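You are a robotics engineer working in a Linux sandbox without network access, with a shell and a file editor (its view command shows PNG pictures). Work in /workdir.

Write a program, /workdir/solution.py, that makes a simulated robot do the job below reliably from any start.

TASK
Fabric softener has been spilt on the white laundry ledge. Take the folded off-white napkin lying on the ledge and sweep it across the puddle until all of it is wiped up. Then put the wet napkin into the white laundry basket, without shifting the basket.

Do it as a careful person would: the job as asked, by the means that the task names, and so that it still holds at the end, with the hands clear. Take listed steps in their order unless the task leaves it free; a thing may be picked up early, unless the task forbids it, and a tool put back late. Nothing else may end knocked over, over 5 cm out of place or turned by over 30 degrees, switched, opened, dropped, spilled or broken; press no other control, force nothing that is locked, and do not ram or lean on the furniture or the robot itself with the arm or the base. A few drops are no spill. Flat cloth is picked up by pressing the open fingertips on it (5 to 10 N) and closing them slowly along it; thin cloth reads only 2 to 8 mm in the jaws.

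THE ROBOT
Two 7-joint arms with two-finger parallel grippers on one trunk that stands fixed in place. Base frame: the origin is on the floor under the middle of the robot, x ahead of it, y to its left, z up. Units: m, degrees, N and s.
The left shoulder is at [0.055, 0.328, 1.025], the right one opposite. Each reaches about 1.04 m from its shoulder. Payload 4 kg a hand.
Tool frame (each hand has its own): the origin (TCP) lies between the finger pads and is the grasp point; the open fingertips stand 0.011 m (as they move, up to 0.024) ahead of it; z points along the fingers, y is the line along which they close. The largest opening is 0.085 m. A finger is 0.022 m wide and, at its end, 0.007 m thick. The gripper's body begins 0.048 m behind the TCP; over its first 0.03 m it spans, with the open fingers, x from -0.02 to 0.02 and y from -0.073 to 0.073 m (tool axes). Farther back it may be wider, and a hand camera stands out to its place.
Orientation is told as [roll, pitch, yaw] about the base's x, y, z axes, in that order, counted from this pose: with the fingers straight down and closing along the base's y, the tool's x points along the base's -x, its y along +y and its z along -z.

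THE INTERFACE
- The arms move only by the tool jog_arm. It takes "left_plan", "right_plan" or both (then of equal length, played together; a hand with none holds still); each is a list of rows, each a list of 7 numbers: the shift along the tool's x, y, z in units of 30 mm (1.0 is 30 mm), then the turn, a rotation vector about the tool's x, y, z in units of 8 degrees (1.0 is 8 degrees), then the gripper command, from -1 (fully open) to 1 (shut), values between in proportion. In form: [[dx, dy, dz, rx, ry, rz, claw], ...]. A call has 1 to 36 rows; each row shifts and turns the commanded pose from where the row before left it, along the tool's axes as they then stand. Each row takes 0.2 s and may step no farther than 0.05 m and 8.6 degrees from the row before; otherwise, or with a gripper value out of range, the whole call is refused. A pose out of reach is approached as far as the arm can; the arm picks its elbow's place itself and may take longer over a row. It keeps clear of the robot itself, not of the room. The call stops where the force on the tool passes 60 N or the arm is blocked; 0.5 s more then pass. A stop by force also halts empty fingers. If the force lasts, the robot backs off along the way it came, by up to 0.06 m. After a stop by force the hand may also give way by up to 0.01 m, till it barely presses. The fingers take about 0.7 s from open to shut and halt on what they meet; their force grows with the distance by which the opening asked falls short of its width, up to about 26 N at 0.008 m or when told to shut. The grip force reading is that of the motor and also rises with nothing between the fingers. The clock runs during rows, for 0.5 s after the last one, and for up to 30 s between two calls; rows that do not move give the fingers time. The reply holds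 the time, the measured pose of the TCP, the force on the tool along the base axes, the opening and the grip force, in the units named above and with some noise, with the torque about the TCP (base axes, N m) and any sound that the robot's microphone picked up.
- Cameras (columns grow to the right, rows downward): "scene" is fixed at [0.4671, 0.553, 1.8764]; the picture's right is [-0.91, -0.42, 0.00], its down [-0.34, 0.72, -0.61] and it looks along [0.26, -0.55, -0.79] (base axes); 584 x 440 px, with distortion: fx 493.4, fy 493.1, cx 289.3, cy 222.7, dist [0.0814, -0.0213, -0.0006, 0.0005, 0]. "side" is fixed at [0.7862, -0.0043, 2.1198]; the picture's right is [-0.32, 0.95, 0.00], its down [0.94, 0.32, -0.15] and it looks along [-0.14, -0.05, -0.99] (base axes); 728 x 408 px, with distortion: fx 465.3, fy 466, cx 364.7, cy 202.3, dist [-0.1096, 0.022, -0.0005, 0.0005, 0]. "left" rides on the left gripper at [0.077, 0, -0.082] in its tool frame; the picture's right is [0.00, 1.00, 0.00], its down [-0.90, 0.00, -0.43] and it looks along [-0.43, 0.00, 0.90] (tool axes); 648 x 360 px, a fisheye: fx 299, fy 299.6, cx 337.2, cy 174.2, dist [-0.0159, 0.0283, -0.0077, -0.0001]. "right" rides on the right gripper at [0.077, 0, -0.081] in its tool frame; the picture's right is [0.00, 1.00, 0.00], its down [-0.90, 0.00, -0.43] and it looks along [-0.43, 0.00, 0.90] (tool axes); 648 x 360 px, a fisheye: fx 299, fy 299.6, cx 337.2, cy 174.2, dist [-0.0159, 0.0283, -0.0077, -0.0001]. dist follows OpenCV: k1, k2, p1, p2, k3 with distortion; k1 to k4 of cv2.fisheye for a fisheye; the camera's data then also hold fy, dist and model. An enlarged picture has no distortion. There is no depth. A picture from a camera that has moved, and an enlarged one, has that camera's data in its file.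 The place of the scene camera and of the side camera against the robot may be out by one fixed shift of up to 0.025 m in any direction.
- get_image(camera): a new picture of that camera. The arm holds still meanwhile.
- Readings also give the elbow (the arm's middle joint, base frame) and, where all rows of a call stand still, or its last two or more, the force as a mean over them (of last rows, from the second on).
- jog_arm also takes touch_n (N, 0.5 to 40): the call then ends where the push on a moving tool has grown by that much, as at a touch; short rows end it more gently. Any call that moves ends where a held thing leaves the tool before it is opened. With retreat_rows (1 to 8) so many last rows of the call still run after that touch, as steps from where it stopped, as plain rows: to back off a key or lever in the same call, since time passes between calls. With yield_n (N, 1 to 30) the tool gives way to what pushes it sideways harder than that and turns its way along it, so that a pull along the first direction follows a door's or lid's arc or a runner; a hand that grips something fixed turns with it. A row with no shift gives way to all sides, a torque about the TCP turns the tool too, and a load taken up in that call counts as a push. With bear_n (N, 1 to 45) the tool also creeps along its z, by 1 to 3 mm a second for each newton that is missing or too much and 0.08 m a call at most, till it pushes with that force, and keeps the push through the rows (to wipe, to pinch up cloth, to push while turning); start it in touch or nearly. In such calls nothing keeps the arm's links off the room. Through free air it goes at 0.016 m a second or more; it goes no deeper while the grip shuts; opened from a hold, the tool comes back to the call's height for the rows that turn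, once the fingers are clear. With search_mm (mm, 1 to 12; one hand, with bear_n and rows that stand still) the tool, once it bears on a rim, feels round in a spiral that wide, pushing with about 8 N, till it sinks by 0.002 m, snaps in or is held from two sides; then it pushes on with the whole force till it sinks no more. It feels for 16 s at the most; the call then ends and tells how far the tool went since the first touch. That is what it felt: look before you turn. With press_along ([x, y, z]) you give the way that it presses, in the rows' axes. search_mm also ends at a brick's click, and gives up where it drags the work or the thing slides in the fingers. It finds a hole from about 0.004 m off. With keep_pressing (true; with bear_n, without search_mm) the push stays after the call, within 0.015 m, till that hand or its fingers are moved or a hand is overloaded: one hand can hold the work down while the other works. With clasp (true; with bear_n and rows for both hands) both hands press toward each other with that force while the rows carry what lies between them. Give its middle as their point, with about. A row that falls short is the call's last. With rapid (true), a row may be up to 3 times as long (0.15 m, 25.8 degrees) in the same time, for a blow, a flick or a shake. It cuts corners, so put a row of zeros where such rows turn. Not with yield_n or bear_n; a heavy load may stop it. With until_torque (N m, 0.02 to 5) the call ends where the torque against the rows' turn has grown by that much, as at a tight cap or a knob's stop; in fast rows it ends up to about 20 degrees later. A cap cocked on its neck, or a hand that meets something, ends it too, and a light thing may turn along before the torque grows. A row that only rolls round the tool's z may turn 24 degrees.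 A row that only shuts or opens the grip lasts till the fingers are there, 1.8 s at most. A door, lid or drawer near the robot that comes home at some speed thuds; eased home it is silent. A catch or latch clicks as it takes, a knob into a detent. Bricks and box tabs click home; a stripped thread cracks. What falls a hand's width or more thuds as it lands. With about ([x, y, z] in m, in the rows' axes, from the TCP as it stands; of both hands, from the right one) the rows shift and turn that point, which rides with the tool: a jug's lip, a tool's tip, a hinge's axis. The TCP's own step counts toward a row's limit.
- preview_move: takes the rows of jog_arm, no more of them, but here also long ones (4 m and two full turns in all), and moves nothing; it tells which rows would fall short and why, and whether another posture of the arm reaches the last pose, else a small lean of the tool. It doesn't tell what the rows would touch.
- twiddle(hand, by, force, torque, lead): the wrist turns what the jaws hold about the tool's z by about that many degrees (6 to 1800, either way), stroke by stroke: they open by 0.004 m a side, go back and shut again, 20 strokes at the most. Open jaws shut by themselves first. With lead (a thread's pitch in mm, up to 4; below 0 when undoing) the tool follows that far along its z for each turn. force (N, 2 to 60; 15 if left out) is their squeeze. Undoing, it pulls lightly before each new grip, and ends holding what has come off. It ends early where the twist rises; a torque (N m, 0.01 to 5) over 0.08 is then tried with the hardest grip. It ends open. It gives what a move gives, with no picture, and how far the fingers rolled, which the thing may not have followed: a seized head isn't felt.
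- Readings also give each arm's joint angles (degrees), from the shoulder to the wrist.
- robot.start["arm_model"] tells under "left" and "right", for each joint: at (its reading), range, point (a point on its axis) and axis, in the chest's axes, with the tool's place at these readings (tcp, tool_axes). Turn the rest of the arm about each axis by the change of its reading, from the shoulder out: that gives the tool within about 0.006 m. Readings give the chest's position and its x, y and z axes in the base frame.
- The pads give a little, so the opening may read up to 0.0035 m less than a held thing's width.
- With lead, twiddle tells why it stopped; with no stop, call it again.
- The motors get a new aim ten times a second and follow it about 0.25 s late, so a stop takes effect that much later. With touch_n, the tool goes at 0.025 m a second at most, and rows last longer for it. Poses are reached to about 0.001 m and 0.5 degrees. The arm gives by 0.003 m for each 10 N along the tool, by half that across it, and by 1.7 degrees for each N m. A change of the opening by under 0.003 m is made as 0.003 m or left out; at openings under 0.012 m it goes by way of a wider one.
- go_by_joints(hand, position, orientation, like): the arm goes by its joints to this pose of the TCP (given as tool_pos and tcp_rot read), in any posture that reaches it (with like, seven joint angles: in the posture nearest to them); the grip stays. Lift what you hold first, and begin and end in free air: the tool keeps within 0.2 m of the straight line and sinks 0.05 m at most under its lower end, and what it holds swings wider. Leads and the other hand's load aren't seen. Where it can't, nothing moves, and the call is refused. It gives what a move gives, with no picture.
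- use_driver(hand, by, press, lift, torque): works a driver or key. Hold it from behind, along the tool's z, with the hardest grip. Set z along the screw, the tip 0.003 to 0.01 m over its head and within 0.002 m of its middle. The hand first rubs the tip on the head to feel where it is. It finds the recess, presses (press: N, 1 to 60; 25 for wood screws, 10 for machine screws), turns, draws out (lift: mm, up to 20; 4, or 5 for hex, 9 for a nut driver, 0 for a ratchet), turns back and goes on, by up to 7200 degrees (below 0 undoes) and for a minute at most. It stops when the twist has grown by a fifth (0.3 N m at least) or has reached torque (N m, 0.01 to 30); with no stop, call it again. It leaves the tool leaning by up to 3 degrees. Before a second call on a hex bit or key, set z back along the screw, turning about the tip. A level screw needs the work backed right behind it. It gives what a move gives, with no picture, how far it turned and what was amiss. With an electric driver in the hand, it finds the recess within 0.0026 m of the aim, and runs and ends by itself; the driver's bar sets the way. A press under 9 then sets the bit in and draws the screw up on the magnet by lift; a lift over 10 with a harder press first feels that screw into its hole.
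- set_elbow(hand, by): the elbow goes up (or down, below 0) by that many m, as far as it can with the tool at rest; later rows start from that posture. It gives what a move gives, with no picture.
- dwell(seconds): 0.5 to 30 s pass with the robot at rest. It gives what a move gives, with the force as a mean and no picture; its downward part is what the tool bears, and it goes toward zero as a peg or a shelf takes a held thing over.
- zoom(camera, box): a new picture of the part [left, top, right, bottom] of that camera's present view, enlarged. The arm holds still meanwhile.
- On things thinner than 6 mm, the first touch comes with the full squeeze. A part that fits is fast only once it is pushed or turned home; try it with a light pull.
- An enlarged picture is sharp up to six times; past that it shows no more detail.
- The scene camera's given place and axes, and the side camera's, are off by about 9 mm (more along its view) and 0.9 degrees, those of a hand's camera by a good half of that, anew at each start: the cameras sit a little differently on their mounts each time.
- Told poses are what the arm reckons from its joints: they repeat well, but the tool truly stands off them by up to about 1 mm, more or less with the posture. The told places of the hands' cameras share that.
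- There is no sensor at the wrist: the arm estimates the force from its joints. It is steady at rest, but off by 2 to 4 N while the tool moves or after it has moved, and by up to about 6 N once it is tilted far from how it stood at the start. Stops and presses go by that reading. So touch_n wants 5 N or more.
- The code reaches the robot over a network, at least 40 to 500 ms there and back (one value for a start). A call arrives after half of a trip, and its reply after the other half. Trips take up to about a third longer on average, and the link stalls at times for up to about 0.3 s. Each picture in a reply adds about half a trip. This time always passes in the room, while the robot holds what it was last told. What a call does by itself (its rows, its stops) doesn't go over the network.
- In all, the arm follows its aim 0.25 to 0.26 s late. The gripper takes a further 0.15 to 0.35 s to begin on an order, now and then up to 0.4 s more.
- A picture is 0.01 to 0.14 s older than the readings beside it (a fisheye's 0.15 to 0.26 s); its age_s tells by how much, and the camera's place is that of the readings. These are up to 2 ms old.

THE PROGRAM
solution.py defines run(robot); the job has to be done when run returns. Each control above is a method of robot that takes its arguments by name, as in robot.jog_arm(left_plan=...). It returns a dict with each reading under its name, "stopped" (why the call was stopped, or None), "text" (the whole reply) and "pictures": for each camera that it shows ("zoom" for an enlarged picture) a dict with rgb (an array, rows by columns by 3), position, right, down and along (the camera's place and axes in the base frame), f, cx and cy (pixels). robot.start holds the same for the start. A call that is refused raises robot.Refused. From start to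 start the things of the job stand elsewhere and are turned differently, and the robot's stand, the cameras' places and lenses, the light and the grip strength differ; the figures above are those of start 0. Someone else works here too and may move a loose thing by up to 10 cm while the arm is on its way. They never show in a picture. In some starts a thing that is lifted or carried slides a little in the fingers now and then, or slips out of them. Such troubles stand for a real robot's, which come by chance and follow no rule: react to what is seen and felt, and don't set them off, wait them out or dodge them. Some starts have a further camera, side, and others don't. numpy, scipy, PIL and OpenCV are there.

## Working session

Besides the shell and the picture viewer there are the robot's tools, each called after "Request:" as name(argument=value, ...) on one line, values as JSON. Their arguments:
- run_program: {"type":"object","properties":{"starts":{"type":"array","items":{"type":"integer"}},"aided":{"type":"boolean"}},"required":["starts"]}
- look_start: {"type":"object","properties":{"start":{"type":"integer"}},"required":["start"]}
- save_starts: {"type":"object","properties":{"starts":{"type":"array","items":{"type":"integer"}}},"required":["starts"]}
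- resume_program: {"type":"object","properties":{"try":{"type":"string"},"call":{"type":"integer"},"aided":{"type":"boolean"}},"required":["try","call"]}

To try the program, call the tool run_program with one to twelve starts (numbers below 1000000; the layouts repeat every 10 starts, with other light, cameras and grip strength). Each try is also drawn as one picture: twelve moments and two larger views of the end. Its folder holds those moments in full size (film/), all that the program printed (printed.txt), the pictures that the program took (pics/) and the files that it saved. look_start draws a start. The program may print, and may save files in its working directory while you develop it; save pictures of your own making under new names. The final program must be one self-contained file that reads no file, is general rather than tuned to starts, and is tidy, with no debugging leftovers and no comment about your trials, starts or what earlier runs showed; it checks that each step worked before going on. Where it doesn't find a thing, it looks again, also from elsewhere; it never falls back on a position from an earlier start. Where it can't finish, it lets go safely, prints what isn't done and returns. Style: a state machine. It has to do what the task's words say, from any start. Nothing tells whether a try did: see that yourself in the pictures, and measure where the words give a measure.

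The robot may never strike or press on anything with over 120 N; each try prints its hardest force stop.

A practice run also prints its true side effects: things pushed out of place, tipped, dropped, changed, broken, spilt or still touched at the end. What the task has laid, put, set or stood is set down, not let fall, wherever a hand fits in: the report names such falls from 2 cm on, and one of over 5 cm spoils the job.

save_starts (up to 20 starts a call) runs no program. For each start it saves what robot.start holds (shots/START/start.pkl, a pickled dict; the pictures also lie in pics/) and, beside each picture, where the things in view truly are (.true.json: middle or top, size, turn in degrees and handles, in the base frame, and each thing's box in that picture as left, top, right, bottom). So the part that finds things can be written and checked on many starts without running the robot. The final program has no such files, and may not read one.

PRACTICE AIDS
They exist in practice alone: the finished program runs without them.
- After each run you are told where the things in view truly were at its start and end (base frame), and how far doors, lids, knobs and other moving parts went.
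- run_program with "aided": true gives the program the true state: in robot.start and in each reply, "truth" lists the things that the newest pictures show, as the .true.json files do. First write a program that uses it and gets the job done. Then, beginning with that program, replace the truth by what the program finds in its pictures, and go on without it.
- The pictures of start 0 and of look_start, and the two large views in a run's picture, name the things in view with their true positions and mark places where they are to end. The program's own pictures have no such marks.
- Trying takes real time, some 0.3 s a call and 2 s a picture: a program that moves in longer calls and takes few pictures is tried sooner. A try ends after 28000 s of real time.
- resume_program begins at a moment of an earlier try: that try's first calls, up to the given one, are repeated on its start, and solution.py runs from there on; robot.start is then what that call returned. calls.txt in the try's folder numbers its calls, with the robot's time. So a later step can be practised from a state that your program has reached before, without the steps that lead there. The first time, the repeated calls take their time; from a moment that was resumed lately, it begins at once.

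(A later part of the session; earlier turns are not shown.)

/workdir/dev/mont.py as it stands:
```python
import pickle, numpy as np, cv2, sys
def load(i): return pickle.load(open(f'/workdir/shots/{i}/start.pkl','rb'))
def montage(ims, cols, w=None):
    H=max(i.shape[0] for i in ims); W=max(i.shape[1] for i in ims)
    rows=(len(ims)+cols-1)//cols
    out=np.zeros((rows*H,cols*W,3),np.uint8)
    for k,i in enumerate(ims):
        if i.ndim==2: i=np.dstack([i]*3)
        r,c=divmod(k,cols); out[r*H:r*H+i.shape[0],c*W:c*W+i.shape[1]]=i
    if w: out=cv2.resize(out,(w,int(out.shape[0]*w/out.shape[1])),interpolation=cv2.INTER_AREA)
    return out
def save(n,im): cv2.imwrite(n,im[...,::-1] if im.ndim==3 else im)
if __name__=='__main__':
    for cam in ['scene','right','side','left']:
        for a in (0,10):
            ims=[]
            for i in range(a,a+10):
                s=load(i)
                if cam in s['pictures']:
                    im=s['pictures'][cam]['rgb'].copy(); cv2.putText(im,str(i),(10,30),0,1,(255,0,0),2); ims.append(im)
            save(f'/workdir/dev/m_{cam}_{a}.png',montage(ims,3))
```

View /workdir/dev/o.png

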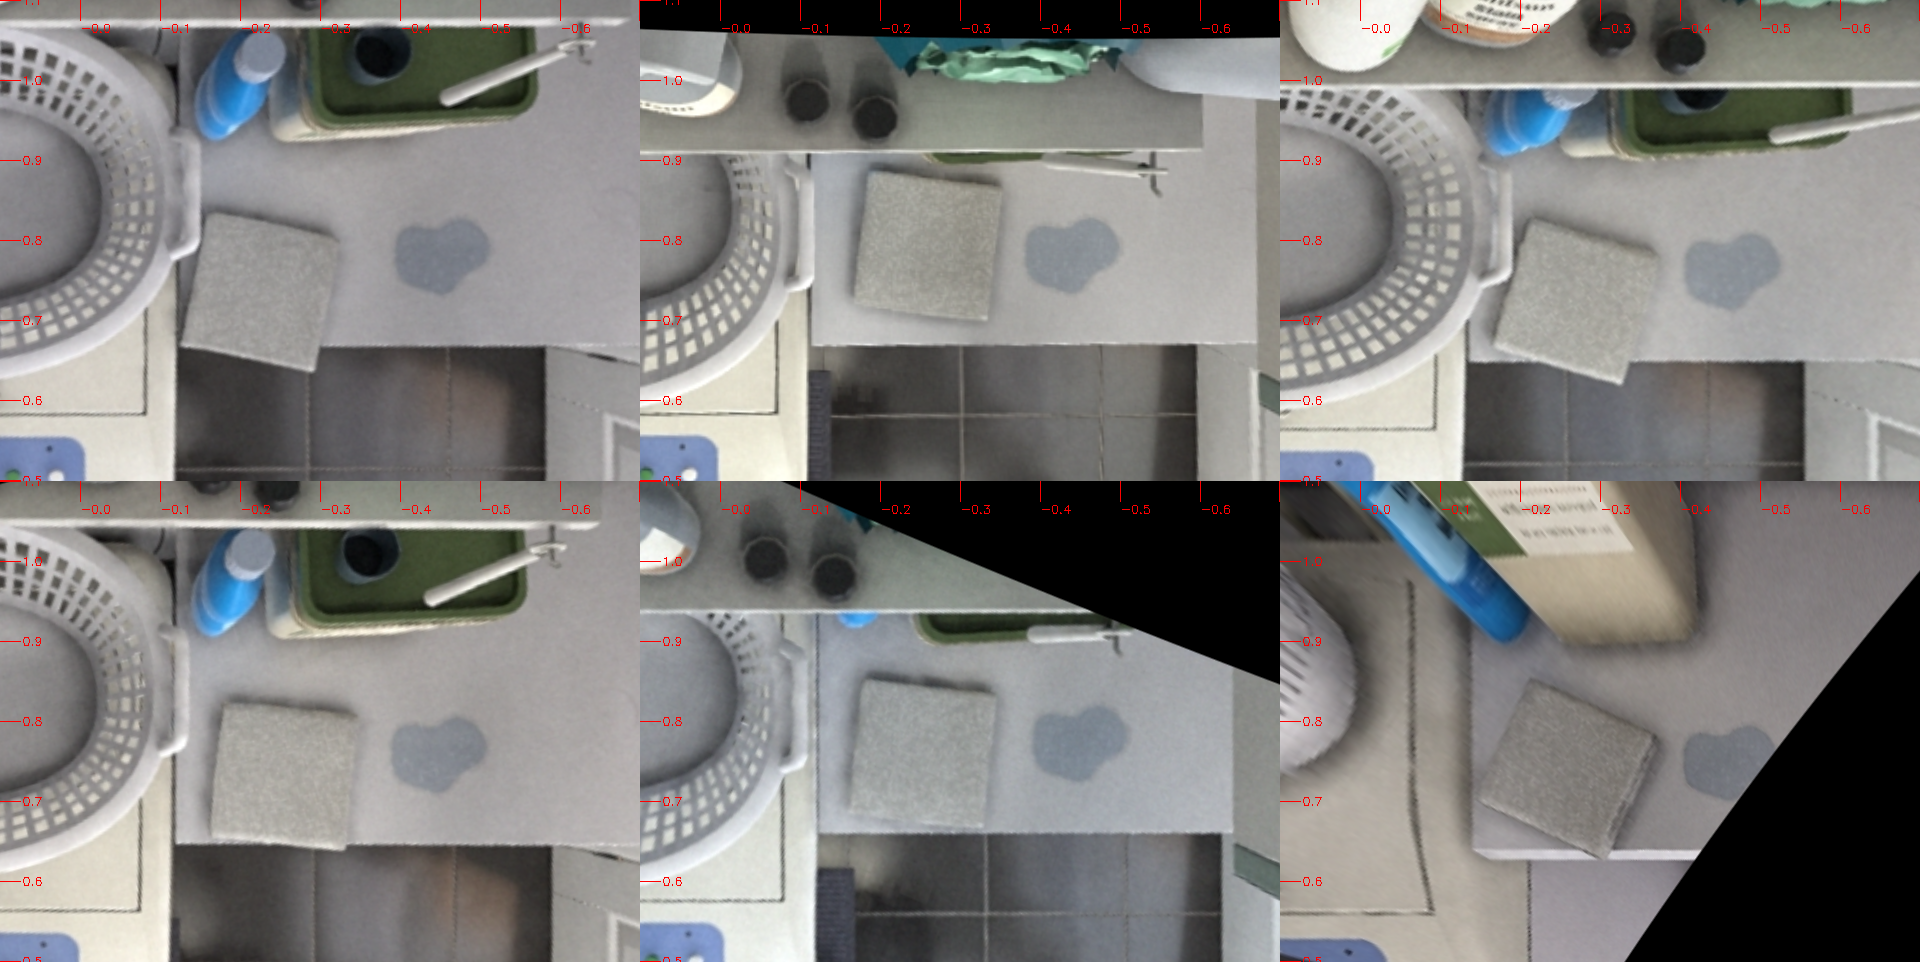

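```bash
cd /workdir; cat > dev/lib0.py <<'E'
import numpy as np, cv2, pickle
from scipy.spatial.transform import Rotation as Rot
R0=np.diag([-1.,1,-1])
def rpy2R(r): return Rot.from_euler('xyz',r,degrees=True).as_matrix()@R0
def lean(tilt,head=0.,spin=180.):
    return (Rot.from_euler('z',head,degrees=True)*Rot.from_euler('y',-tilt,degrees=True)*Rot.from_euler('z',-spin,degrees=True)).as_matrix()@R0
class B:
    def __init__(s,robot):
        s.r=robot; s.last=robot.start; s.grip={'left':-1,'right':-1}; s.n=0
        for h in s.grip:
            if s.last[h+'_grip_width']<0.06: s.grip[h]=1
    def pose(s,h): return np.array(s.last[h+'_tool_pos']),rpy2R(s.last[h+'_tcp_rot'])
    def log(s,tag,h,r):
        s.last=r
        print(tag,'t',r['time_s'],r[h+'_tool_pos'],r[h+'_tcp_rot'],'F',r[h+'_force'],'w',r[h+'_grip_width'],r[h+'_finger_force'],'q',r[h+'_joint angles'],'el',r[h+'_elbow'],'STOP',r['stopped'],list(r.get('pictures',{})))
        extra=[l for l in r['text'].split('\n') if not l.startswith(('left_','right_','chest','time_s'))]
        if extra: print('    ',extra)
        for t in r.get('truth',[]) or []:
            if 'napkin' in t['name']: print('     truth',t)
    def rows(s,h,way,step=0.03,turn=7.,grip=None):
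        p,R=s.pose(h); rows=[]; g=s.grip[h] if grip is None else grip
        for q,Q in way:
            q=np.array(q,float); Q=R if Q is None else Q
            rv=Rot.from_matrix(R.T@Q).as_rotvec(degrees=True)
            n=max(1,int(np.ceil(max(np.linalg.norm(q-p)/step,np.linalg.norm(rv)/turn))))
            d=(q-p)/n; dR=Rot.from_rotvec(rv/n,degrees=True).as_matrix()
            for k in range(n):
                rows.append([*(R.T@d/0.03),*(rv/n/8),g]); R=R@dR
            p=q
        return [[float(x) for x in r] for r in rows]
    def play(s,h,rows,tag='',**kw):
        for a in range(0,len(rows),36):
            r=s.r.jog_arm(**{h+'_plan':rows[a:a+36]},**kw); s.log(tag,h,r)
            s.grip[h]=rows[a:a+36][-1][6]
            if r['stopped']: break
        return r
    def go(s,h,way,step=0.03,turn=7.,grip=None,tag='go',**kw):
        return s.play(h,s.rows(h,way,step,turn,grip),tag,**kw)
    def down(s,h): return [float(x) for x in s.pose(h)[1].T@np.array([0,0,-1.])]
    def pic(s,cam,name=None):
        r=s.r.get_image(camera=cam); p=r['pictures'][cam]
        for t in r.get('truth',[]) or []:
            if 'napkin' in t['name']: print('     truth',t)
        if name: pickle.dump(p,open(name+'.pkl','wb'))
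        return p
    def zoom(s,cam,P,half=0.15):
        p=s.r.start['pictures'].get(cam) or s.cams[cam]
        d=np.array(P)-p['position']; z=d@p['along']; u=p['cx']+p['f']*(d@p['right'])/z; v=p['cy']+p['f']*(d@p['down'])/z; h=p['f']*half/z
        H,W=p['rgb'].shape[:2]
        try: return s.r.zoom(camera=cam,box=[int(max(0,u-h*1.3)),int(max(0,v-h)),int(min(W,u+h*1.3)),int(min(H,v+h))])
        except s.r.Refused as e: print('refused',e)
E
cat > dev/e1.py <<'E'
def run(robot):
    b=B(robot); h='right'
    T={t['name']:t for t in robot.start['truth']}
    n=np.array(T['folded napkin']['centre']); bk=np.array(T['white laundry basket']['top']); off=bk-[0.835,0.185,0.937]
    pud=np.array([0.775,-0.44,0.9])+off
    b.go(h,[([0.5,-0.33,1.13],lean(12,0,90)),([0.66,-0.33,1.13],lean(25))],turn=8.5)
    b.pic('right','look1')
    b.go(h,[([n[0],n[1],0.96],lean(20))])
    b.pic('right','look2')
    b.go(h,[([n[0],n[1],0.90],lean(20))],step=0.004,touch_n=6,tag='touch')
    b.zoom('side',n); 
    b.play(h,[[0,0,0,0,0,0,-1]]*5+[[0,0,0,0,0,0,float(g)] for g in np.linspace(-1,1,20)]+[[0,0,0,0,0,0,1]]*4,'pinch',bear_n=8,press_along=b.down(h))
    b.pic('right','pinch'); b.zoom('side',n)
    p,R=b.pose(h)
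    b.go(h,[(p+[0,0,0.04],None)],step=0.01); b.pic('right'); b.zoom('side',n)
    b.go(h,[(p+[0,0,0.12],None)],step=0.01); b.pic('right'); b.zoom('side',n+[0,0,0.05]); b.zoom('scene',n+[0,0,0.05])
    b.go(h,[(pud+[0,0.03,0.1],None)],step=0.02); 
    b.go(h,[(pud+[0,0.03,0.0],None)],step=0.004,touch_n=6,tag='touch'); b.pic('right'); b.zoom('side',pud)
    p,R=b.pose(h)
    b.go(h,[(p+[0,-0.12,0],None),(p+[0,0.03,0],None)],step=0.01,bear_n=6,press_along=b.down(h),tag='wipe'); b.pic('right'); b.zoom('side',pud)
    b.go(h,[(p+[0,0.03,0.08],None),(n+[0,0,0.1],None)],step=0.02); b.pic('right'); b.zoom('side',pud)
E
cat dev/lib0.py dev/e1.py > solution.py
```

```text
(no output)
```

Request:
run_program(starts=[10], aided=true)

```text
start 10: the program ran to its end; ended at 42 s after 26 calls; force stops 0; side effects: folded napkin was laid on the spill, not wiped over it; picture: runs/002_start10/film.png
truly, at the start (base frame, m): folded napkin middle [0.726, -0.221, 0.907], turned -101.0 degrees; white laundry basket top [0.835, 0.185, 0.937], turned -90.0 degrees; washer program button middle [0.489, 0.331, 0.888], slid to -0.0 (shut 0.0, open 0.003); washer water level button middle [0.489, 0.276, 0.888], slid to -0.0 (shut 0.0, open 0.003); washer start button middle [0.489, 0.09, 0.888], slid to -0.0 (shut 0.0, open 0.003); washer power button middle [0.489, 0.035, 0.888], slid to -0.0 (shut 0.0, open 0.003)
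truly, at the end (base frame, m): folded napkin middle [0.728, -0.22, 0.907], turned -102.0 degrees; white laundry basket top [0.835, 0.185, 0.937], turned -90.0 degrees; fabric softener bottle middle [0.965, -0.172, 1.051], turned -10.0 degrees; washer program button middle [0.489, 0.331, 0.888], slid to -0.0 (shut 0.0, open 0.003); washer water level button middle [0.489, 0.276, 0.888], slid to -0.0 (shut 0.0, open 0.003); laundry powder pail middle [1.0, -0.33, 1.042], turned -87.0 degrees; lid middle [0.965, -0.172, 1.184], turned -10.0 degrees; dosing cup middle [0.96, -0.275, 1.216], turned -90.0 degrees; powder pail lid middle [1.0, -0.322, 1.189], turned -87.0 degrees; washer start button middle [0.489, 0.09, 0.888], slid to -0.0 (shut 0.0, open 0.003); washer power button middle [0.489, 0.035, 0.888], slid to -0.0 (shut 0.0, open 0.003); washing machine lid middle [0.771, 0.168, 0.911], turned to -0.0 degrees (shut 0.0, open 100.0); laundry basket middle [0.835, 0.185, 1.065], turned -90.0 degrees; washing machine cord middle [1.12, -0.188, 0.814]; cold inlet hose middle [1.093, 0.017, 0.947]
truly, parts that move: washer program button slides from 0 (shut) to 3 (open) mm: -0 at the start, -0 to -0 on the way, -0 at the end; washer water level button slides from 0 (shut) to 3 (open) mm: -0 at the start, -0 to -0 on the way, -0 at the end; washer start button slides from 0 (shut) to 3 (open) mm: -0 at the start, -0 to -0 on the way, -0 at the end; washer power button slides from 0 (shut) to 3 (open) mm: -0 at the start, -0 to -0 on the way, -0 at the end; dryer timer dial turns from 0 (shut) to 240 (open) degrees: 0 at the start, 0 to 0 on the way, 0 at the end; dryer heat dial turns from -50 (shut) to 50 (open) degrees: 0 at the start, 0 to 0 on the way, 0 at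 the end; washing machine lid turns from 0 (shut) to 100 (open) degrees: -0 at the start, -0 to -0 on the way, -0 at the end
7], 'size': [0.164, 0.164, 0.014], 'yaw': -102.0, 'tilt': 0, 'foot_top_z': [0.9, 0.914]}
go t 26.3 [0.7751, -0.4098, 0.9992] [-0.4, 20.0, -179.9] F [-0.8, 0.7, -0.6] w 0.0 20.4 q [152.4, -52.4, 128.8, 50.7, 41.1, 70.4, -9.7] el [0.3602, -0.4689, 1.2849] STOP None []
     ["right joints allow a turn about the tool's z of: [180.0, -190.0]"]
     truth {'name': 'folded napkin', 'centre': [0.728, -0.22, 0.907], 'size': [0.164, 0.164, 0.014], 'yaw': -102.0, 'tilt': 0, 'foot_top_z': [0.9, 0.914]}
touch t 31.2 [0.7744, -0.4098, 0.926] [-0.3, 20.0, -179.9] F [0.5, 0.3, 1.0] w 0.0 20.0 q [151.0, -55.0, 131.5, 59.9, 43.1, 60.0, -13.6] el [0.367, -0.482, 1.27] STOP stopped in row 22 (right hand): the force on the tool changed by as much as was asked; the commanded pose now lies on the row's line, as far along as the tool got []
     ["right joints allow a turn about the tool's z of: [180.0, -200.0]", "stopped in row 22 (right hand): the force on the tool changed by as much as was asked; the commanded pose now lies on the row's line, as far along as the tool got"]
     truth {'name': 'folded napkin', 'centre': [0.728, -0.22, 0.907], 'size': [0.164, 0.164, 0.014], 'yaw': -102.0, 'tilt': 0, 'foot_top_z': [0.9, 0.914]}
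     truth {'name': 'folded napkin', 'centre': [0.728, -0.22, 0.907], 'size': [0.164, 0.164, 0.014], 'yaw': -102.0, 'tilt': 0, 'foot_top_z': [0.9, 0.914]}
wipe t 38.0 [0.7751, -0.3853, 0.926] [0.2, 20.4, 179.9] F [-1.2, -4.6, 7.1] w 0.0 20.2 q [152.4, -55.2, 129.3, 61.3, 46.9, 60.1, -18.5] el [0.371, -0.4749, 1.269] STOP None []
     ["right joints allow a turn about the tool's z of: [180.0, -200.0]"]
     truth {'name': 'folded napkin', 'centre': [0.728, -0.22, 0.907], 'size': [0.164, 0.164, 0.014], 'yaw': -102.0, 'tilt': 0, 'foot_top_z': [0.9, 0.914]}
     truth {'name': 'folded napkin', 'centre': [0.728, -0.22, 0.907], 'size': [0.164, 0.164, 0.014], 'yaw': -102.0, 'tilt': 0, 'foot_top_z': [0.9, 0.914]}
go t 41.8 [0.7245, -0.2167, 1.0029] [-0.1, 20.1, -179.9] F [0.5, -0.1, -0.5] w 0.0 20.2 q [166.1, -46.0, 127.9, 64.2, 45.9, 67.4, -34.3] el [0.3543, -0.386, 1.321] STOP None []
     ["right joints allow a turn about the tool's z of: [150.0, -220.0]"]
     truth {'name': 'folded napkin', 'centre': [0.728, -0.22, 0.907], 'size': [0.164, 0.164, 0.014], 'yaw': -102.0, 'tilt': 0, 'foot_top_z': [0.9, 0.914]}
     truth {'name': 'folded napkin', 'centre': [0.728, -0.22, 0.907], 'size': [0.164, 0.164, 0.014], 'yaw': -102.0, 'tilt': 0, 'foot_top_z': [0.9, 0.914]}
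```

```bash
cd /workdir/runs/002_start10; ls . pics film; cut -c1-260 printed.txt | grep -v "truth\|joints allow"; cat calls.txt | cut -c1-150
```

```text
.:
calls.txt
film
film.png
look1.pkl
look2.pkl
pics
pinch.pkl
printed.txt
solution.py

film:
00_0s.png
01_5s.png
02_5s.png
03_10s.png
04_18s.png
05_18s.png
06_23s.png
07_23s.png
08_31s.png
09_38s.png
10_38s.png
11_42s.png

pics:
000_left.json
000_left.png
000_right.json
000_right.png
000_scene.json
000_scene.png
000_side.json
000_side.png
002_right.json
002_right.png
005_right.json
005_right.png
008_zoom.json
008_zoom.png
011_right.json
011_right.png
012_zoom.json
012_zoom.png
014_right.json
014_right.png
015_zoom.json
015_zoom.png
017_right.json
017_right.png
018_zoom.json
018_zoom.png
020_zoom.json
020_zoom.png
024_right.json
024_right.png
025_zoom.json
025_zoom.png
028_right.json
028_right.png
029_zoom.json
029_zoom.png
031_right.json
031_right.png
032_zoom.json
032_zoom.png
go t 5.0 [0.6604, -0.33, 1.1308] [0.1, 25.2, 179.9] F [-1.4, 0.3, -0.6] w 0.0852 0.0 q [152.1, -25.0, 138.0, 70.7, 21.7, 65.5, -12.4] el [0.2208, -0.3971, 1.408] STOP None []
go t 7.4 [0.7247, -0.2197, 0.9592] [0.1, 19.9, -180.0] F [0.3, 0.2, -0.2] w 0.0852 0.1 q [168.1, -45.9, 136.3, 69.0, 42.1, 59.5, -34.0] el [0.3559, -0.3761, 1.3209] STOP None []
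touch t 10.4 [0.7255, -0.2213, 0.9265] [0.0, 20.0, 180.0] F [-0.8, -0.2, 1.5] w 0.0852 0.4 q [167.8, -47.7, 137.1, 72.1, 44.2, 55.3, -36.2] el [0.3651, -0.3791, 1.311] STOP stopped in row 11 (right hand): the force on the tool changed by as much as was asked; 
pinch t 18.2 [0.7251, -0.2231, 0.9372] [0.1, 20.3, -179.9] F [-1.4, -1.1, 7.6] w 0.0 14.7 q [167.2, -47.0, 136.2, 71.9, 44.3, 56.2, -35.9] el [0.3609, -0.3819, 1.315] STOP None []
go t 19.7 [0.7255, -0.222, 0.956] [-0.3, 20.1, -179.9] F [-1.0, 0.2, -0.6] w 0.0 20.2 q [166.9, -46.4, 134.7, 69.6, 43.4, 59.1, -34.5] el [0.3581, -0.3831, 1.3179] STOP stopped in row 4 (right hand): the held thing left the tool; the commanded pose is now the 
go t 22.9 [0.7247, -0.2236, 1.0578] [-0.3, 20.1, -179.9] F [-0.2, -0.3, -1.1] w 0.0 19.8 q [168.2, -43.0, 131.4, 56.3, 39.8, 73.7, -27.8] el [0.341, -0.3721, 1.3361] STOP None []
go t 26.3 [0.7751, -0.4098, 0.9992] [-0.4, 20.0, -179.9] F [-0.8, 0.7, -0.6] w 0.0 20.4 q [152.4, -52.4, 128.8, 50.7, 41.1, 70.4, -9.7] el [0.3602, -0.4689, 1.2849] STOP None []
touch t 31.2 [0.7744, -0.4098, 0.926] [-0.3, 20.0, -179.9] F [0.5, 0.3, 1.0] w 0.0 20.0 q [151.0, -55.0, 131.5, 59.9, 43.1, 60.0, -13.6] el [0.367, -0.482, 1.27] STOP stopped in row 22 (right hand): the force on the tool changed by as much as was asked; the co
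wipe t 38.0 [0.7751, -0.3853, 0.926] [0.2, 20.4, 179.9] F [-1.2, -4.6, 7.1] w 0.0 20.2 q [152.4, -55.2, 129.3, 61.3, 46.9, 60.1, -18.5] el [0.371, -0.4749, 1.269] STOP None []
go t 41.8 [0.7245, -0.2167, 1.0029] [-0.1, 20.1, -179.9] F [0.5, -0.1, -0.5] w 0.0 20.2 q [166.1, -46.0, 127.9, 64.2, 45.9, 67.4, -34.3] el [0.3543, -0.386, 1.321] STOP None []
1 5.0 s jog_arm
2 5.1 s get_image
3 7.4 s jog_arm
4 7.5 s get_image
5 10.4 s jog_arm
6 10.5 s zoom
7 18.2 s jog_arm
8 18.3 s get_image
9 18.5 s zoom
10 19.7 s jog_arm
11 19.8 s get_image
12 20.0 s zoom
13 22.9 s jog_arm
14 23.0 s get_image
15 23.2 s zoom
16 23.4 s zoom
17 26.3 s jog_arm
18 31.2 s jog_arm
19 31.4 s get_image
20 31.6 s zoom
21 38.0 s jog_arm
22 38.2 s get_image
23 38.3 s zoom
24 41.8 s jog_arm
25 41.9 s get_image
26 42.1 s zoom
```

View /workdir/runs/002_start10/film.png

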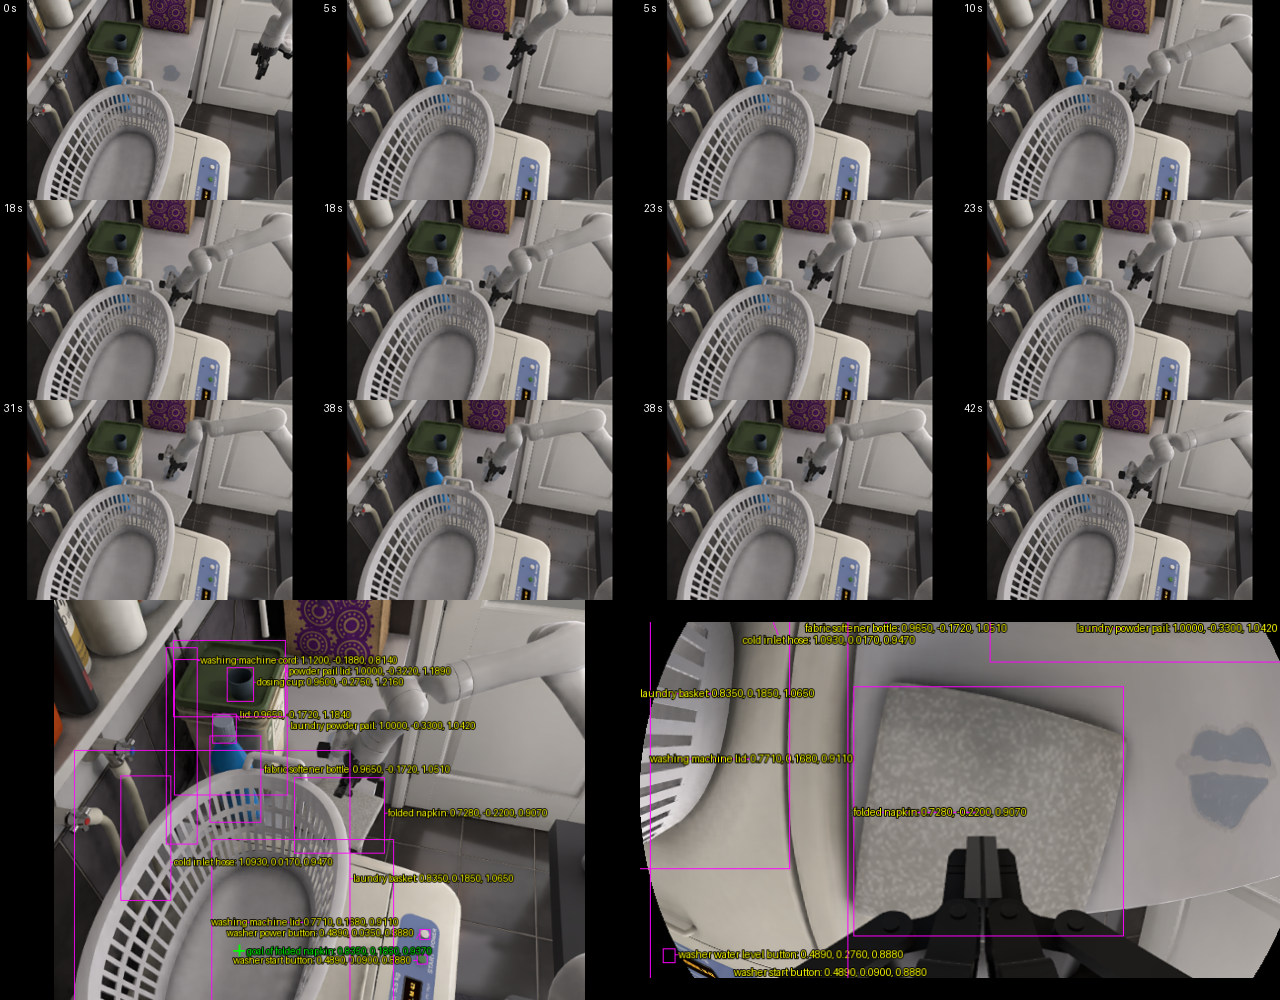

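```bash
cd /workdir; cat > dev/show.py <<'E'
import sys,glob,cv2,numpy as np,os
sys.path.insert(0,'/workdir/dev')
from mont import *
d=sys.argv[1]; cols=int(sys.argv[2]); W=int(sys.argv[3]); pats=sys.argv[4:] or ['*']
d=sorted(glob.glob(f'/workdir/runs/{d}*'))[-1]
fs=sorted({f for p in pats for f in glob.glob(f'{d}/pics/{p}.png')})
if len(sys.argv)==4: fs=[f for f in fs if not os.path.basename(f).startswith('000')]
ims=[]
for f in fs:
    im=cv2.imread(f)[...,::-1]; s=min(W/im.shape[1],W*0.66/im.shape[0]); im=cv2.resize(im,None,fx=s,fy=s,interpolation=cv2.INTER_AREA)
    cv2.putText(im,os.path.basename(f)[:-4],(5,18),0,0.55,(255,0,0),2); ims.append(im)
save('/workdir/dev/o.png',montage(ims,cols)); print(d,len(ims))
E
python3 dev/show.py 002 3 600 002* 005* 008* 011* 012* 014* 015* 024* 028*; grep truth runs/002_start10/printed.txt | uniq
```

```text
/workdir/runs/002_start10 9
     truth {'name': 'folded napkin', 'centre': [0.726, -0.221, 0.907], 'size': [0.164, 0.164, 0.014], 'yaw': -101.0, 'tilt': 0, 'foot_top_z': [0.9, 0.914]}
     truth {'name': 'folded napkin', 'centre': [0.726, -0.221, 0.906], 'size': [0.164, 0.164, 0.014], 'yaw': -101.0, 'tilt': 0, 'foot_top_z': [0.899, 0.913]}
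     truth {'name': 'folded napkin', 'centre': [0.728, -0.22, 0.906], 'size': [0.164, 0.164, 0.014], 'yaw': -102.0, 'tilt': 0, 'foot_top_z': [0.899, 0.913]}
     truth {'name': 'folded napkin', 'centre': [0.728, -0.22, 0.907], 'size': [0.164, 0.164, 0.014], 'yaw': -102.0, 'tilt': 0, 'foot_top_z': [0.9, 0.914]}
```

View /workdir/dev/o.png

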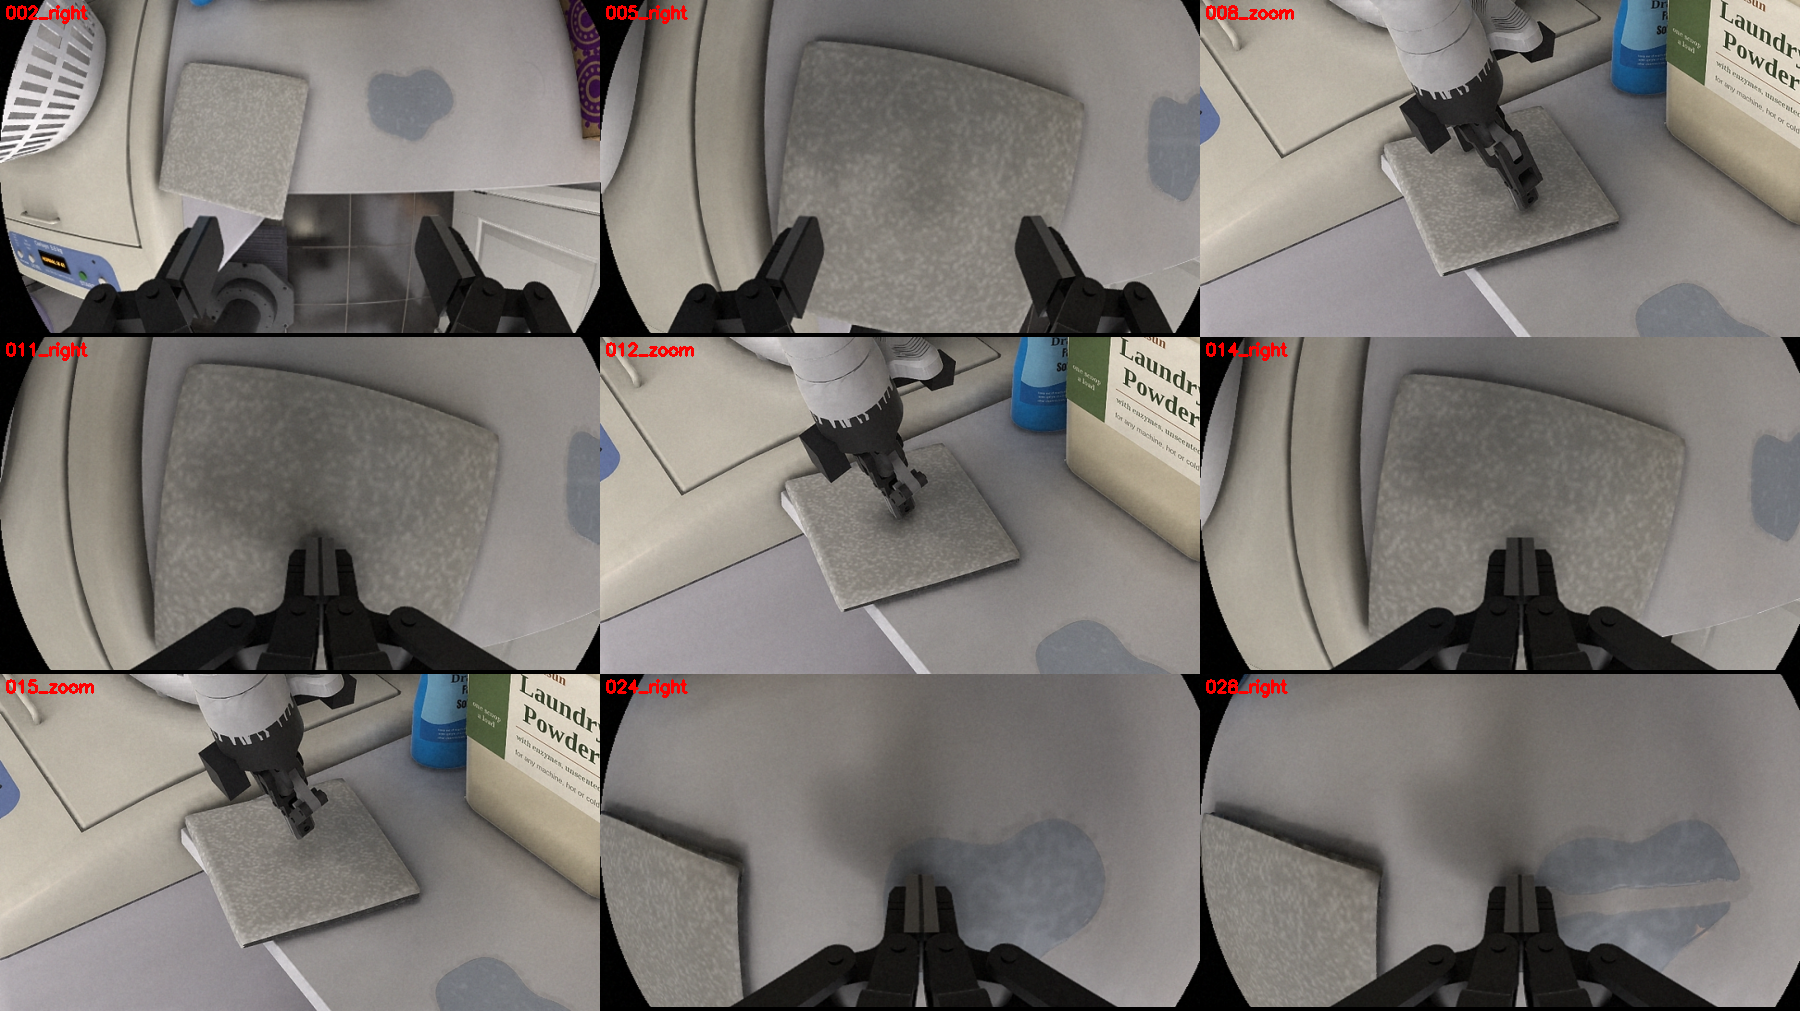

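```bash
cd /workdir; cat > dev/e2.py <<'E'
def run(robot):
    b=B(robot); h='right'
    T={t['name']:t for t in robot.start['truth']}
    n=np.array(T['folded napkin']['centre'])
    b.go(h,[([0.5,-0.33,1.13],lean(0,0,90)),([0.66,-0.3,1.05],lean(0,0,150))],turn=8.5)
    for spin,F,dx in [(191,8,0),(101,8,0),(191,15,0),(191,8,-0.04)]:
        b.go(h,[([n[0]+dx,n[1],0.96],lean(0,0,spin))],grip=-1)
        b.go(h,[([n[0]+dx,n[1],0.90],None)],step=0.004,touch_n=6,tag='touch')
        b.play(h,[[0,0,0,0,0,0,-1]]*5+[[0,0,0,0,0,0,float(g)] for g in np.linspace(-1,1,27)]+[[0,0,0,0,0,0,1]]*4,'pinch',bear_n=F)
        b.pic('right'); b.zoom('side',n)
        p,R=b.pose(h)
        r=b.go(h,[(p+[0,0,0.03],None)],step=0.01); b.zoom('side',n)
        if r[h+'_grip_width']>0.001: 
            b.go(h,[(p+[0,0,0.1],None)],step=0.01); b.zoom('side',n); b.pic('right')
            break
E
cat dev/lib0.py dev/e2.py > solution.py
```

```text
(no output)
```

Request:
run_program(starts=[10], aided=true)

```text
start 10: the program ran to its end; ended at 72 s after 29 calls; force stops 0; side effects: folded napkin was laid on the spill, not wiped over it; picture: runs/003_start10/film.png
truly, at the start (base frame, m): folded napkin middle [0.726, -0.221, 0.907], turned -101.0 degrees; white laundry basket top [0.835, 0.185, 0.937], turned -90.0 degrees; washer program button middle [0.489, 0.331, 0.888], slid to -0.0 (shut 0.0, open 0.003); washer water level button middle [0.489, 0.276, 0.888], slid to -0.0 (shut 0.0, open 0.003); washer start button middle [0.489, 0.09, 0.888], slid to -0.0 (shut 0.0, open 0.003); washer power button middle [0.489, 0.035, 0.888], slid to -0.0 (shut 0.0, open 0.003)
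truly, at the end (base frame, m): folded napkin middle [0.731, -0.226, 0.907], turned -103.0 degrees; white laundry basket top [0.835, 0.185, 0.937], turned -90.0 degrees; washer program button middle [0.489, 0.331, 0.888], slid to -0.0 (shut 0.0, open 0.003); washer water level button middle [0.489, 0.276, 0.888], slid to -0.0 (shut 0.0, open 0.003); fabric softener bottle middle [0.965, -0.172, 1.051], turned -10.0 degrees; washer power button middle [0.489, 0.035, 0.888], slid to -0.0 (shut 0.0, open 0.003); laundry powder pail middle [1.0, -0.33, 1.042], turned -87.0 degrees; washer start button middle [0.489, 0.09, 0.888], slid to -0.0 (shut 0.0, open 0.003); lid middle [0.965, -0.172, 1.184], turned -10.0 degrees; dosing cup middle [0.96, -0.275, 1.216], turned -90.0 degrees; washing machine lid middle [0.771, 0.168, 0.911], turned to -0.0 degrees (shut 0.0, open 100.0); powder pail lid middle [1.0, -0.322, 1.189], turned -87.0 degrees; laundry basket middle [0.835, 0.185, 1.065], turned -90.0 degrees
truly, parts that move: washer program button slides from 0 (shut) to 3 (open) mm: -0 at the start, -0 to -0 on the way, -0 at the end; washer water level button slides from 0 (shut) to 3 (open) mm: -0 at the start, -0 to -0 on the way, -0 at the end; washer start button slides from 0 (shut) to 3 (open) mm: -0 at the start, -0 to -0 on the way, -0 at the end; washer power button slides from 0 (shut) to 3 (open) mm: -0 at the start, -0 to -0 on the way, -0 at the end; washing machine lid turns from 0 (shut) to 100 (open) degrees: -0 at the start, -0 to -0 on the way, -0 at the end
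he tool's z of: [200.0, -140.0]"]
     truth {'name': 'folded napkin', 'centre': [0.731, -0.226, 0.907], 'size': [0.164, 0.164, 0.014], 'yaw': -103.0, 'tilt': 0, 'foot_top_z': [0.9, 0.914]}
go t 53.2 [0.6871, -0.2216, 0.9608] [0.1, 0.2, 168.6] F [1.2, 0.2, -2.2] w 0.0852 0.0 q [167.8, -65.5, 98.4, 46.3, 66.7, 100.9, -45.9] el [0.434, -0.3979, 1.2048] STOP None []
     ["right joints allow a turn about the tool's z of: [140.0, -220.0]"]
     truth {'name': 'folded napkin', 'centre': [0.731, -0.226, 0.907], 'size': [0.164, 0.164, 0.014], 'yaw': -103.0, 'tilt': 0, 'foot_top_z': [0.9, 0.914]}
touch t 56.2 [0.6857, -0.2211, 0.9241] [0.1, 0.1, 168.8] F [0.8, -0.1, -1.1] w 0.0852 0.4 q [166.1, -67.9, 98.9, 51.4, 67.3, 97.0, -48.4] el [0.439, -0.411, 1.1891] STOP stopped in row 12 (right hand): the force on the tool changed by as much as was asked; the commanded pose now lies on the row's line, as far along as the tool got []
     ["right joints allow a turn about the tool's z of: [130.0, -220.0]", "stopped in row 12 (right hand): the force on the tool changed by as much as was asked; the commanded pose now lies on the row's line, as far along as the tool got"]
     truth {'name': 'folded napkin', 'centre': [0.731, -0.226, 0.907], 'size': [0.164, 0.164, 0.014], 'yaw': -103.0, 'tilt': 0, 'foot_top_z': [0.9, 0.914]}
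pinch t 70.0 [0.6861, -0.221, 0.9352] [0.0, 0.2, 169.0] F [0.1, 0.7, 7.9] w 0.0 10.9 q [166.4, -67.1, 98.8, 50.3, 67.0, 97.9, -47.5] el [0.437, -0.408, 1.1949] STOP None []
     ["right joints allow a turn about the tool's z of: [130.0, -220.0]"]
     truth {'name': 'folded napkin', 'centre': [0.731, -0.226, 0.906], 'size': [0.164, 0.164, 0.014], 'yaw': -103.0, 'tilt': 0, 'foot_top_z': [0.899, 0.913]}
     truth {'name': 'folded napkin', 'centre': [0.731, -0.226, 0.906], 'size': [0.164, 0.164, 0.014], 'yaw': -103.0, 'tilt': 0, 'foot_top_z': [0.899, 0.913]}
go t 71.6 [0.6852, -0.2208, 0.9512] [0.0, 0.1, 169.2] F [0.0, 0.4, -2.0] w 0.0 1.2 q [167.2, -66.0, 98.6, 48.2, 66.5, 99.7, -46.4] el [0.4349, -0.4018, 1.2021] STOP stopped in row 4 (right hand): the held thing left the tool; the commanded pose is now the measured one []
     ["right joints allow a turn about the tool's z of: [140.0, -220.0]", 'stopped in row 4 (right hand): the held thing left the tool; the commanded pose is now the measured one']
     truth {'name': 'folded napkin', 'centre': [0.731, -0.226, 0.907], 'size': [0.164, 0.164, 0.014], 'yaw': -103.0, 'tilt': 0, 'foot_top_z': [0.9, 0.914]}
```

```bash
cd /workdir; d=$(ls -d runs/* | tail -1); cut -c1-200 $d/printed.txt | grep -v "joints allow" | uniq;  python3 dev/show.py $(basename $d) 3 600
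```

```text
go t 4.6 [0.6597, -0.2993, 1.0506] [-0.1, -0.1, -150.0] F [-0.6, 0.1, -0.8] w 0.0852 0.0 q [167.5, -46.6, 139.8, 42.8, 28.1, 97.4, 16.2] el [0.3588, -0.3791, 1.317] STOP None []
     truth {'name': 'folded napkin', 'centre': [0.726, -0.221, 0.907], 'size': [0.164, 0.164, 0.014], 'yaw': -101.0, 'tilt': 0, 'foot_top_z': [0.9, 0.914]}
go t 7.2 [0.7252, -0.2221, 0.9592] [0.0, 0.1, 169.0] F [0.9, -0.5, -1.5] w 0.0852 0.1 q [175.4, -69.5, 95.2, 28.0, 75.7, 105.5, -35.5] el [0.4522, -0.349, 1.1781] STOP None []
     truth {'name': 'folded napkin', 'centre': [0.726, -0.221, 0.907], 'size': [0.164, 0.164, 0.014], 'yaw': -101.0, 'tilt': 0, 'foot_top_z': [0.9, 0.914]}
touch t 10.2 [0.7265, -0.2207, 0.9236] [0.0, 0.0, 169.0] F [-0.3, -0.2, 1.0] w 0.0852 0.2 q [173.2, -71.9, 95.3, 34.0, 75.5, 102.0, -38.8] el [0.457, -0.3651, 1.1622] STOP stopped in row 12 (right han
     truth {'name': 'folded napkin', 'centre': [0.726, -0.221, 0.906], 'size': [0.164, 0.164, 0.014], 'yaw': -102.0, 'tilt': 0, 'foot_top_z': [0.899, 0.913]}
pinch t 23.2 [0.7262, -0.2205, 0.9354] [0.2, 0.0, 169.0] F [-1.8, -0.9, 8.1] w 0.0 7.0 q [174.2, -71.1, 95.5, 31.8, 75.4, 103.3, -37.7] el [0.455, -0.3581, 1.167] STOP None []
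     truth {'name': 'folded napkin', 'centre': [0.726, -0.221, 0.906], 'size': [0.164, 0.164, 0.014], 'yaw': -102.0, 'tilt': 0, 'foot_top_z': [0.899, 0.913]}
go t 24.7 [0.7264, -0.2207, 0.953] [0.2, 0.0, 169.0] F [-0.7, 0.9, -0.9] w 0.0 0.0 q [175.7, -69.9, 95.8, 28.0, 75.5, 105.1, -35.6] el [0.4529, -0.3468, 1.1749] STOP stopped in row 4 (right hand): the
     truth {'name': 'folded napkin', 'centre': [0.726, -0.221, 0.907], 'size': [0.164, 0.164, 0.014], 'yaw': -102.0, 'tilt': 0, 'foot_top_z': [0.9, 0.914]}
go t 28.1 [0.7259, -0.2225, 0.959] [0.1, 0.2, -108.6] F [0.2, -0.4, -2.2] w 0.0852 0.1 q [175.3, -68.9, 98.1, 28.0, 72.7, 104.6, 47.3] el [0.45, -0.349, 1.1821] STOP None []
     truth {'name': 'folded napkin', 'centre': [0.726, -0.221, 0.907], 'size': [0.164, 0.164, 0.014], 'yaw': -102.0, 'tilt': 0, 'foot_top_z': [0.9, 0.914]}
touch t 30.9 [0.727, -0.2222, 0.9247] [0.0, 0.2, -108.6] F [0.2, 0.6, 0.9] w 0.0852 0.0 q [172.9, -70.5, 100.2, 34.1, 70.5, 100.3, 44.2] el [0.4529, -0.366, 1.1709] STOP stopped in row 11 (right hand)
     truth {'name': 'folded napkin', 'centre': [0.726, -0.221, 0.907], 'size': [0.164, 0.164, 0.014], 'yaw': -102.0, 'tilt': 0, 'foot_top_z': [0.9, 0.914]}
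pinch t 36.3 [0.7256, -0.2215, 0.9324] [0.0, 0.0, -108.5] F [0.2, -1.2, 2.5] w 0.0549 0.8 q [173.6, -70.0, 100.3, 32.9, 70.5, 101.3, 44.9] el [0.4521, -0.3608, 1.1741] STOP stopped in row 15 (right ha
     truth {'name': 'folded napkin', 'centre': [0.726, -0.222, 0.906], 'size': [0.164, 0.164, 0.014], 'yaw': -101.0, 'tilt': 0, 'foot_top_z': [0.899, 0.913]}
go t 38.1 [0.7254, -0.2223, 0.9607] [0.3, 0.2, -108.5] F [0.8, -0.1, -0.4] w 0.0 18.3 q [175.2, -68.2, 100.2, 28.6, 70.6, 103.9, 47.2] el [0.4479, -0.35, 1.1867] STOP None []
     truth {'name': 'folded napkin', 'centre': [0.725, -0.221, 0.907], 'size': [0.164, 0.164, 0.014], 'yaw': -102.0, 'tilt': 0, 'foot_top_z': [0.9, 0.914]}
go t 39.5 [0.7257, -0.2234, 0.9602] [0.2, 0.2, -122.6] F [-0.2, -0.9, -2.4] w 0.0852 0.0 q [175.3, -68.1, 101.1, 28.3, 69.9, 103.8, 33.5] el [0.448, -0.349, 1.1871] STOP None []
     truth {'name': 'folded napkin', 'centre': [0.725, -0.221, 0.907], 'size': [0.164, 0.164, 0.014], 'yaw': -102.0, 'tilt': 0, 'foot_top_z': [0.9, 0.914]}
touch t 42.3 [0.7251, -0.2219, 0.9247] [0.1, 0.2, -122.5] F [0.5, 0.7, -0.1] w 0.0852 0.2 q [172.6, -70.2, 100.8, 35.2, 69.9, 99.9, 29.8] el [0.452, -0.368, 1.1728] STOP stopped in row 11 (right hand)
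     truth {'name': 'folded napkin', 'centre': [0.725, -0.221, 0.907], 'size': [0.164, 0.164, 0.014], 'yaw': -102.0, 'tilt': 0, 'foot_top_z': [0.9, 0.914]}
pinch t 48.6 [0.7251, -0.2203, 0.9362] [0.1, 0.4, -123.0] F [-0.9, -0.3, 2.2] w 0.0231 0.2 q [173.3, -69.5, 100.7, 33.5, 69.8, 100.9, 30.1] el [0.4509, -0.3628, 1.1781] STOP stopped in row 25 (right h
     truth {'name': 'folded napkin', 'centre': [0.731, -0.226, 0.906], 'size': [0.164, 0.164, 0.014], 'yaw': -103.0, 'tilt': 0, 'foot_top_z': [0.899, 0.913]}
go t 50.4 [0.7248, -0.2197, 0.9636] [0.2, 0.5, -122.9] F [-0.4, -0.1, -0.9] w 0.0 19.3 q [175.4, -68.9, 95.9, 28.3, 74.6, 105.3, 32.3] el [0.45, -0.349, 1.182] STOP None []
     truth {'name': 'folded napkin', 'centre': [0.731, -0.226, 0.907], 'size': [0.164, 0.164, 0.014], 'yaw': -103.0, 'tilt': 0, 'foot_top_z': [0.9, 0.914]}
go t 53.2 [0.6871, -0.2216, 0.9608] [0.1, 0.2, 168.6] F [1.2, 0.2, -2.2] w 0.0852 0.0 q [167.8, -65.5, 98.4, 46.3, 66.7, 100.9, -45.9] el [0.434, -0.3979, 1.2048] STOP None []
     truth {'name': 'folded napkin', 'centre': [0.731, -0.226, 0.907], 'size': [0.164, 0.164, 0.014], 'yaw': -103.0, 'tilt': 0, 'foot_top_z': [0.9, 0.914]}
touch t 56.2 [0.6857, -0.2211, 0.9241] [0.1, 0.1, 168.8] F [0.8, -0.1, -1.1] w 0.0852 0.4 q [166.1, -67.9, 98.9, 51.4, 67.3, 97.0, -48.4] el [0.439, -0.411, 1.1891] STOP stopped in row 12 (right hand)
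     truth {'name': 'folded napkin', 'centre': [0.731, -0.226, 0.907], 'size': [0.164, 0.164, 0.014], 'yaw': -103.0, 'tilt': 0, 'foot_top_z': [0.9, 0.914]}
pinch t 70.0 [0.6861, -0.221, 0.9352] [0.0, 0.2, 169.0] F [0.1, 0.7, 7.9] w 0.0 10.9 q [166.4, -67.1, 98.8, 50.3, 67.0, 97.9, -47.5] el [0.437, -0.408, 1.1949] STOP None []
     truth {'name': 'folded napkin', 'centre': [0.731, -0.226, 0.906], 'size': [0.164, 0.164, 0.014], 'yaw': -103.0, 'tilt': 0, 'foot_top_z': [0.899, 0.913]}
go t 71.6 [0.6852, -0.2208, 0.9512] [0.0, 0.1, 169.2] F [0.0, 0.4, -2.0] w 0.0 1.2 q [167.2, -66.0, 98.6, 48.2, 66.5, 99.7, -46.4] el [0.4349, -0.4018, 1.2021] STOP stopped in row 4 (right hand): the 
     truth {'name': 'folded napkin', 'centre': [0.731, -0.226, 0.907], 'size': [0.164, 0.164, 0.014], 'yaw': -103.0, 'tilt': 0, 'foot_top_z': [0.9, 0.914]}
/workdir/runs/003_start10 12
```

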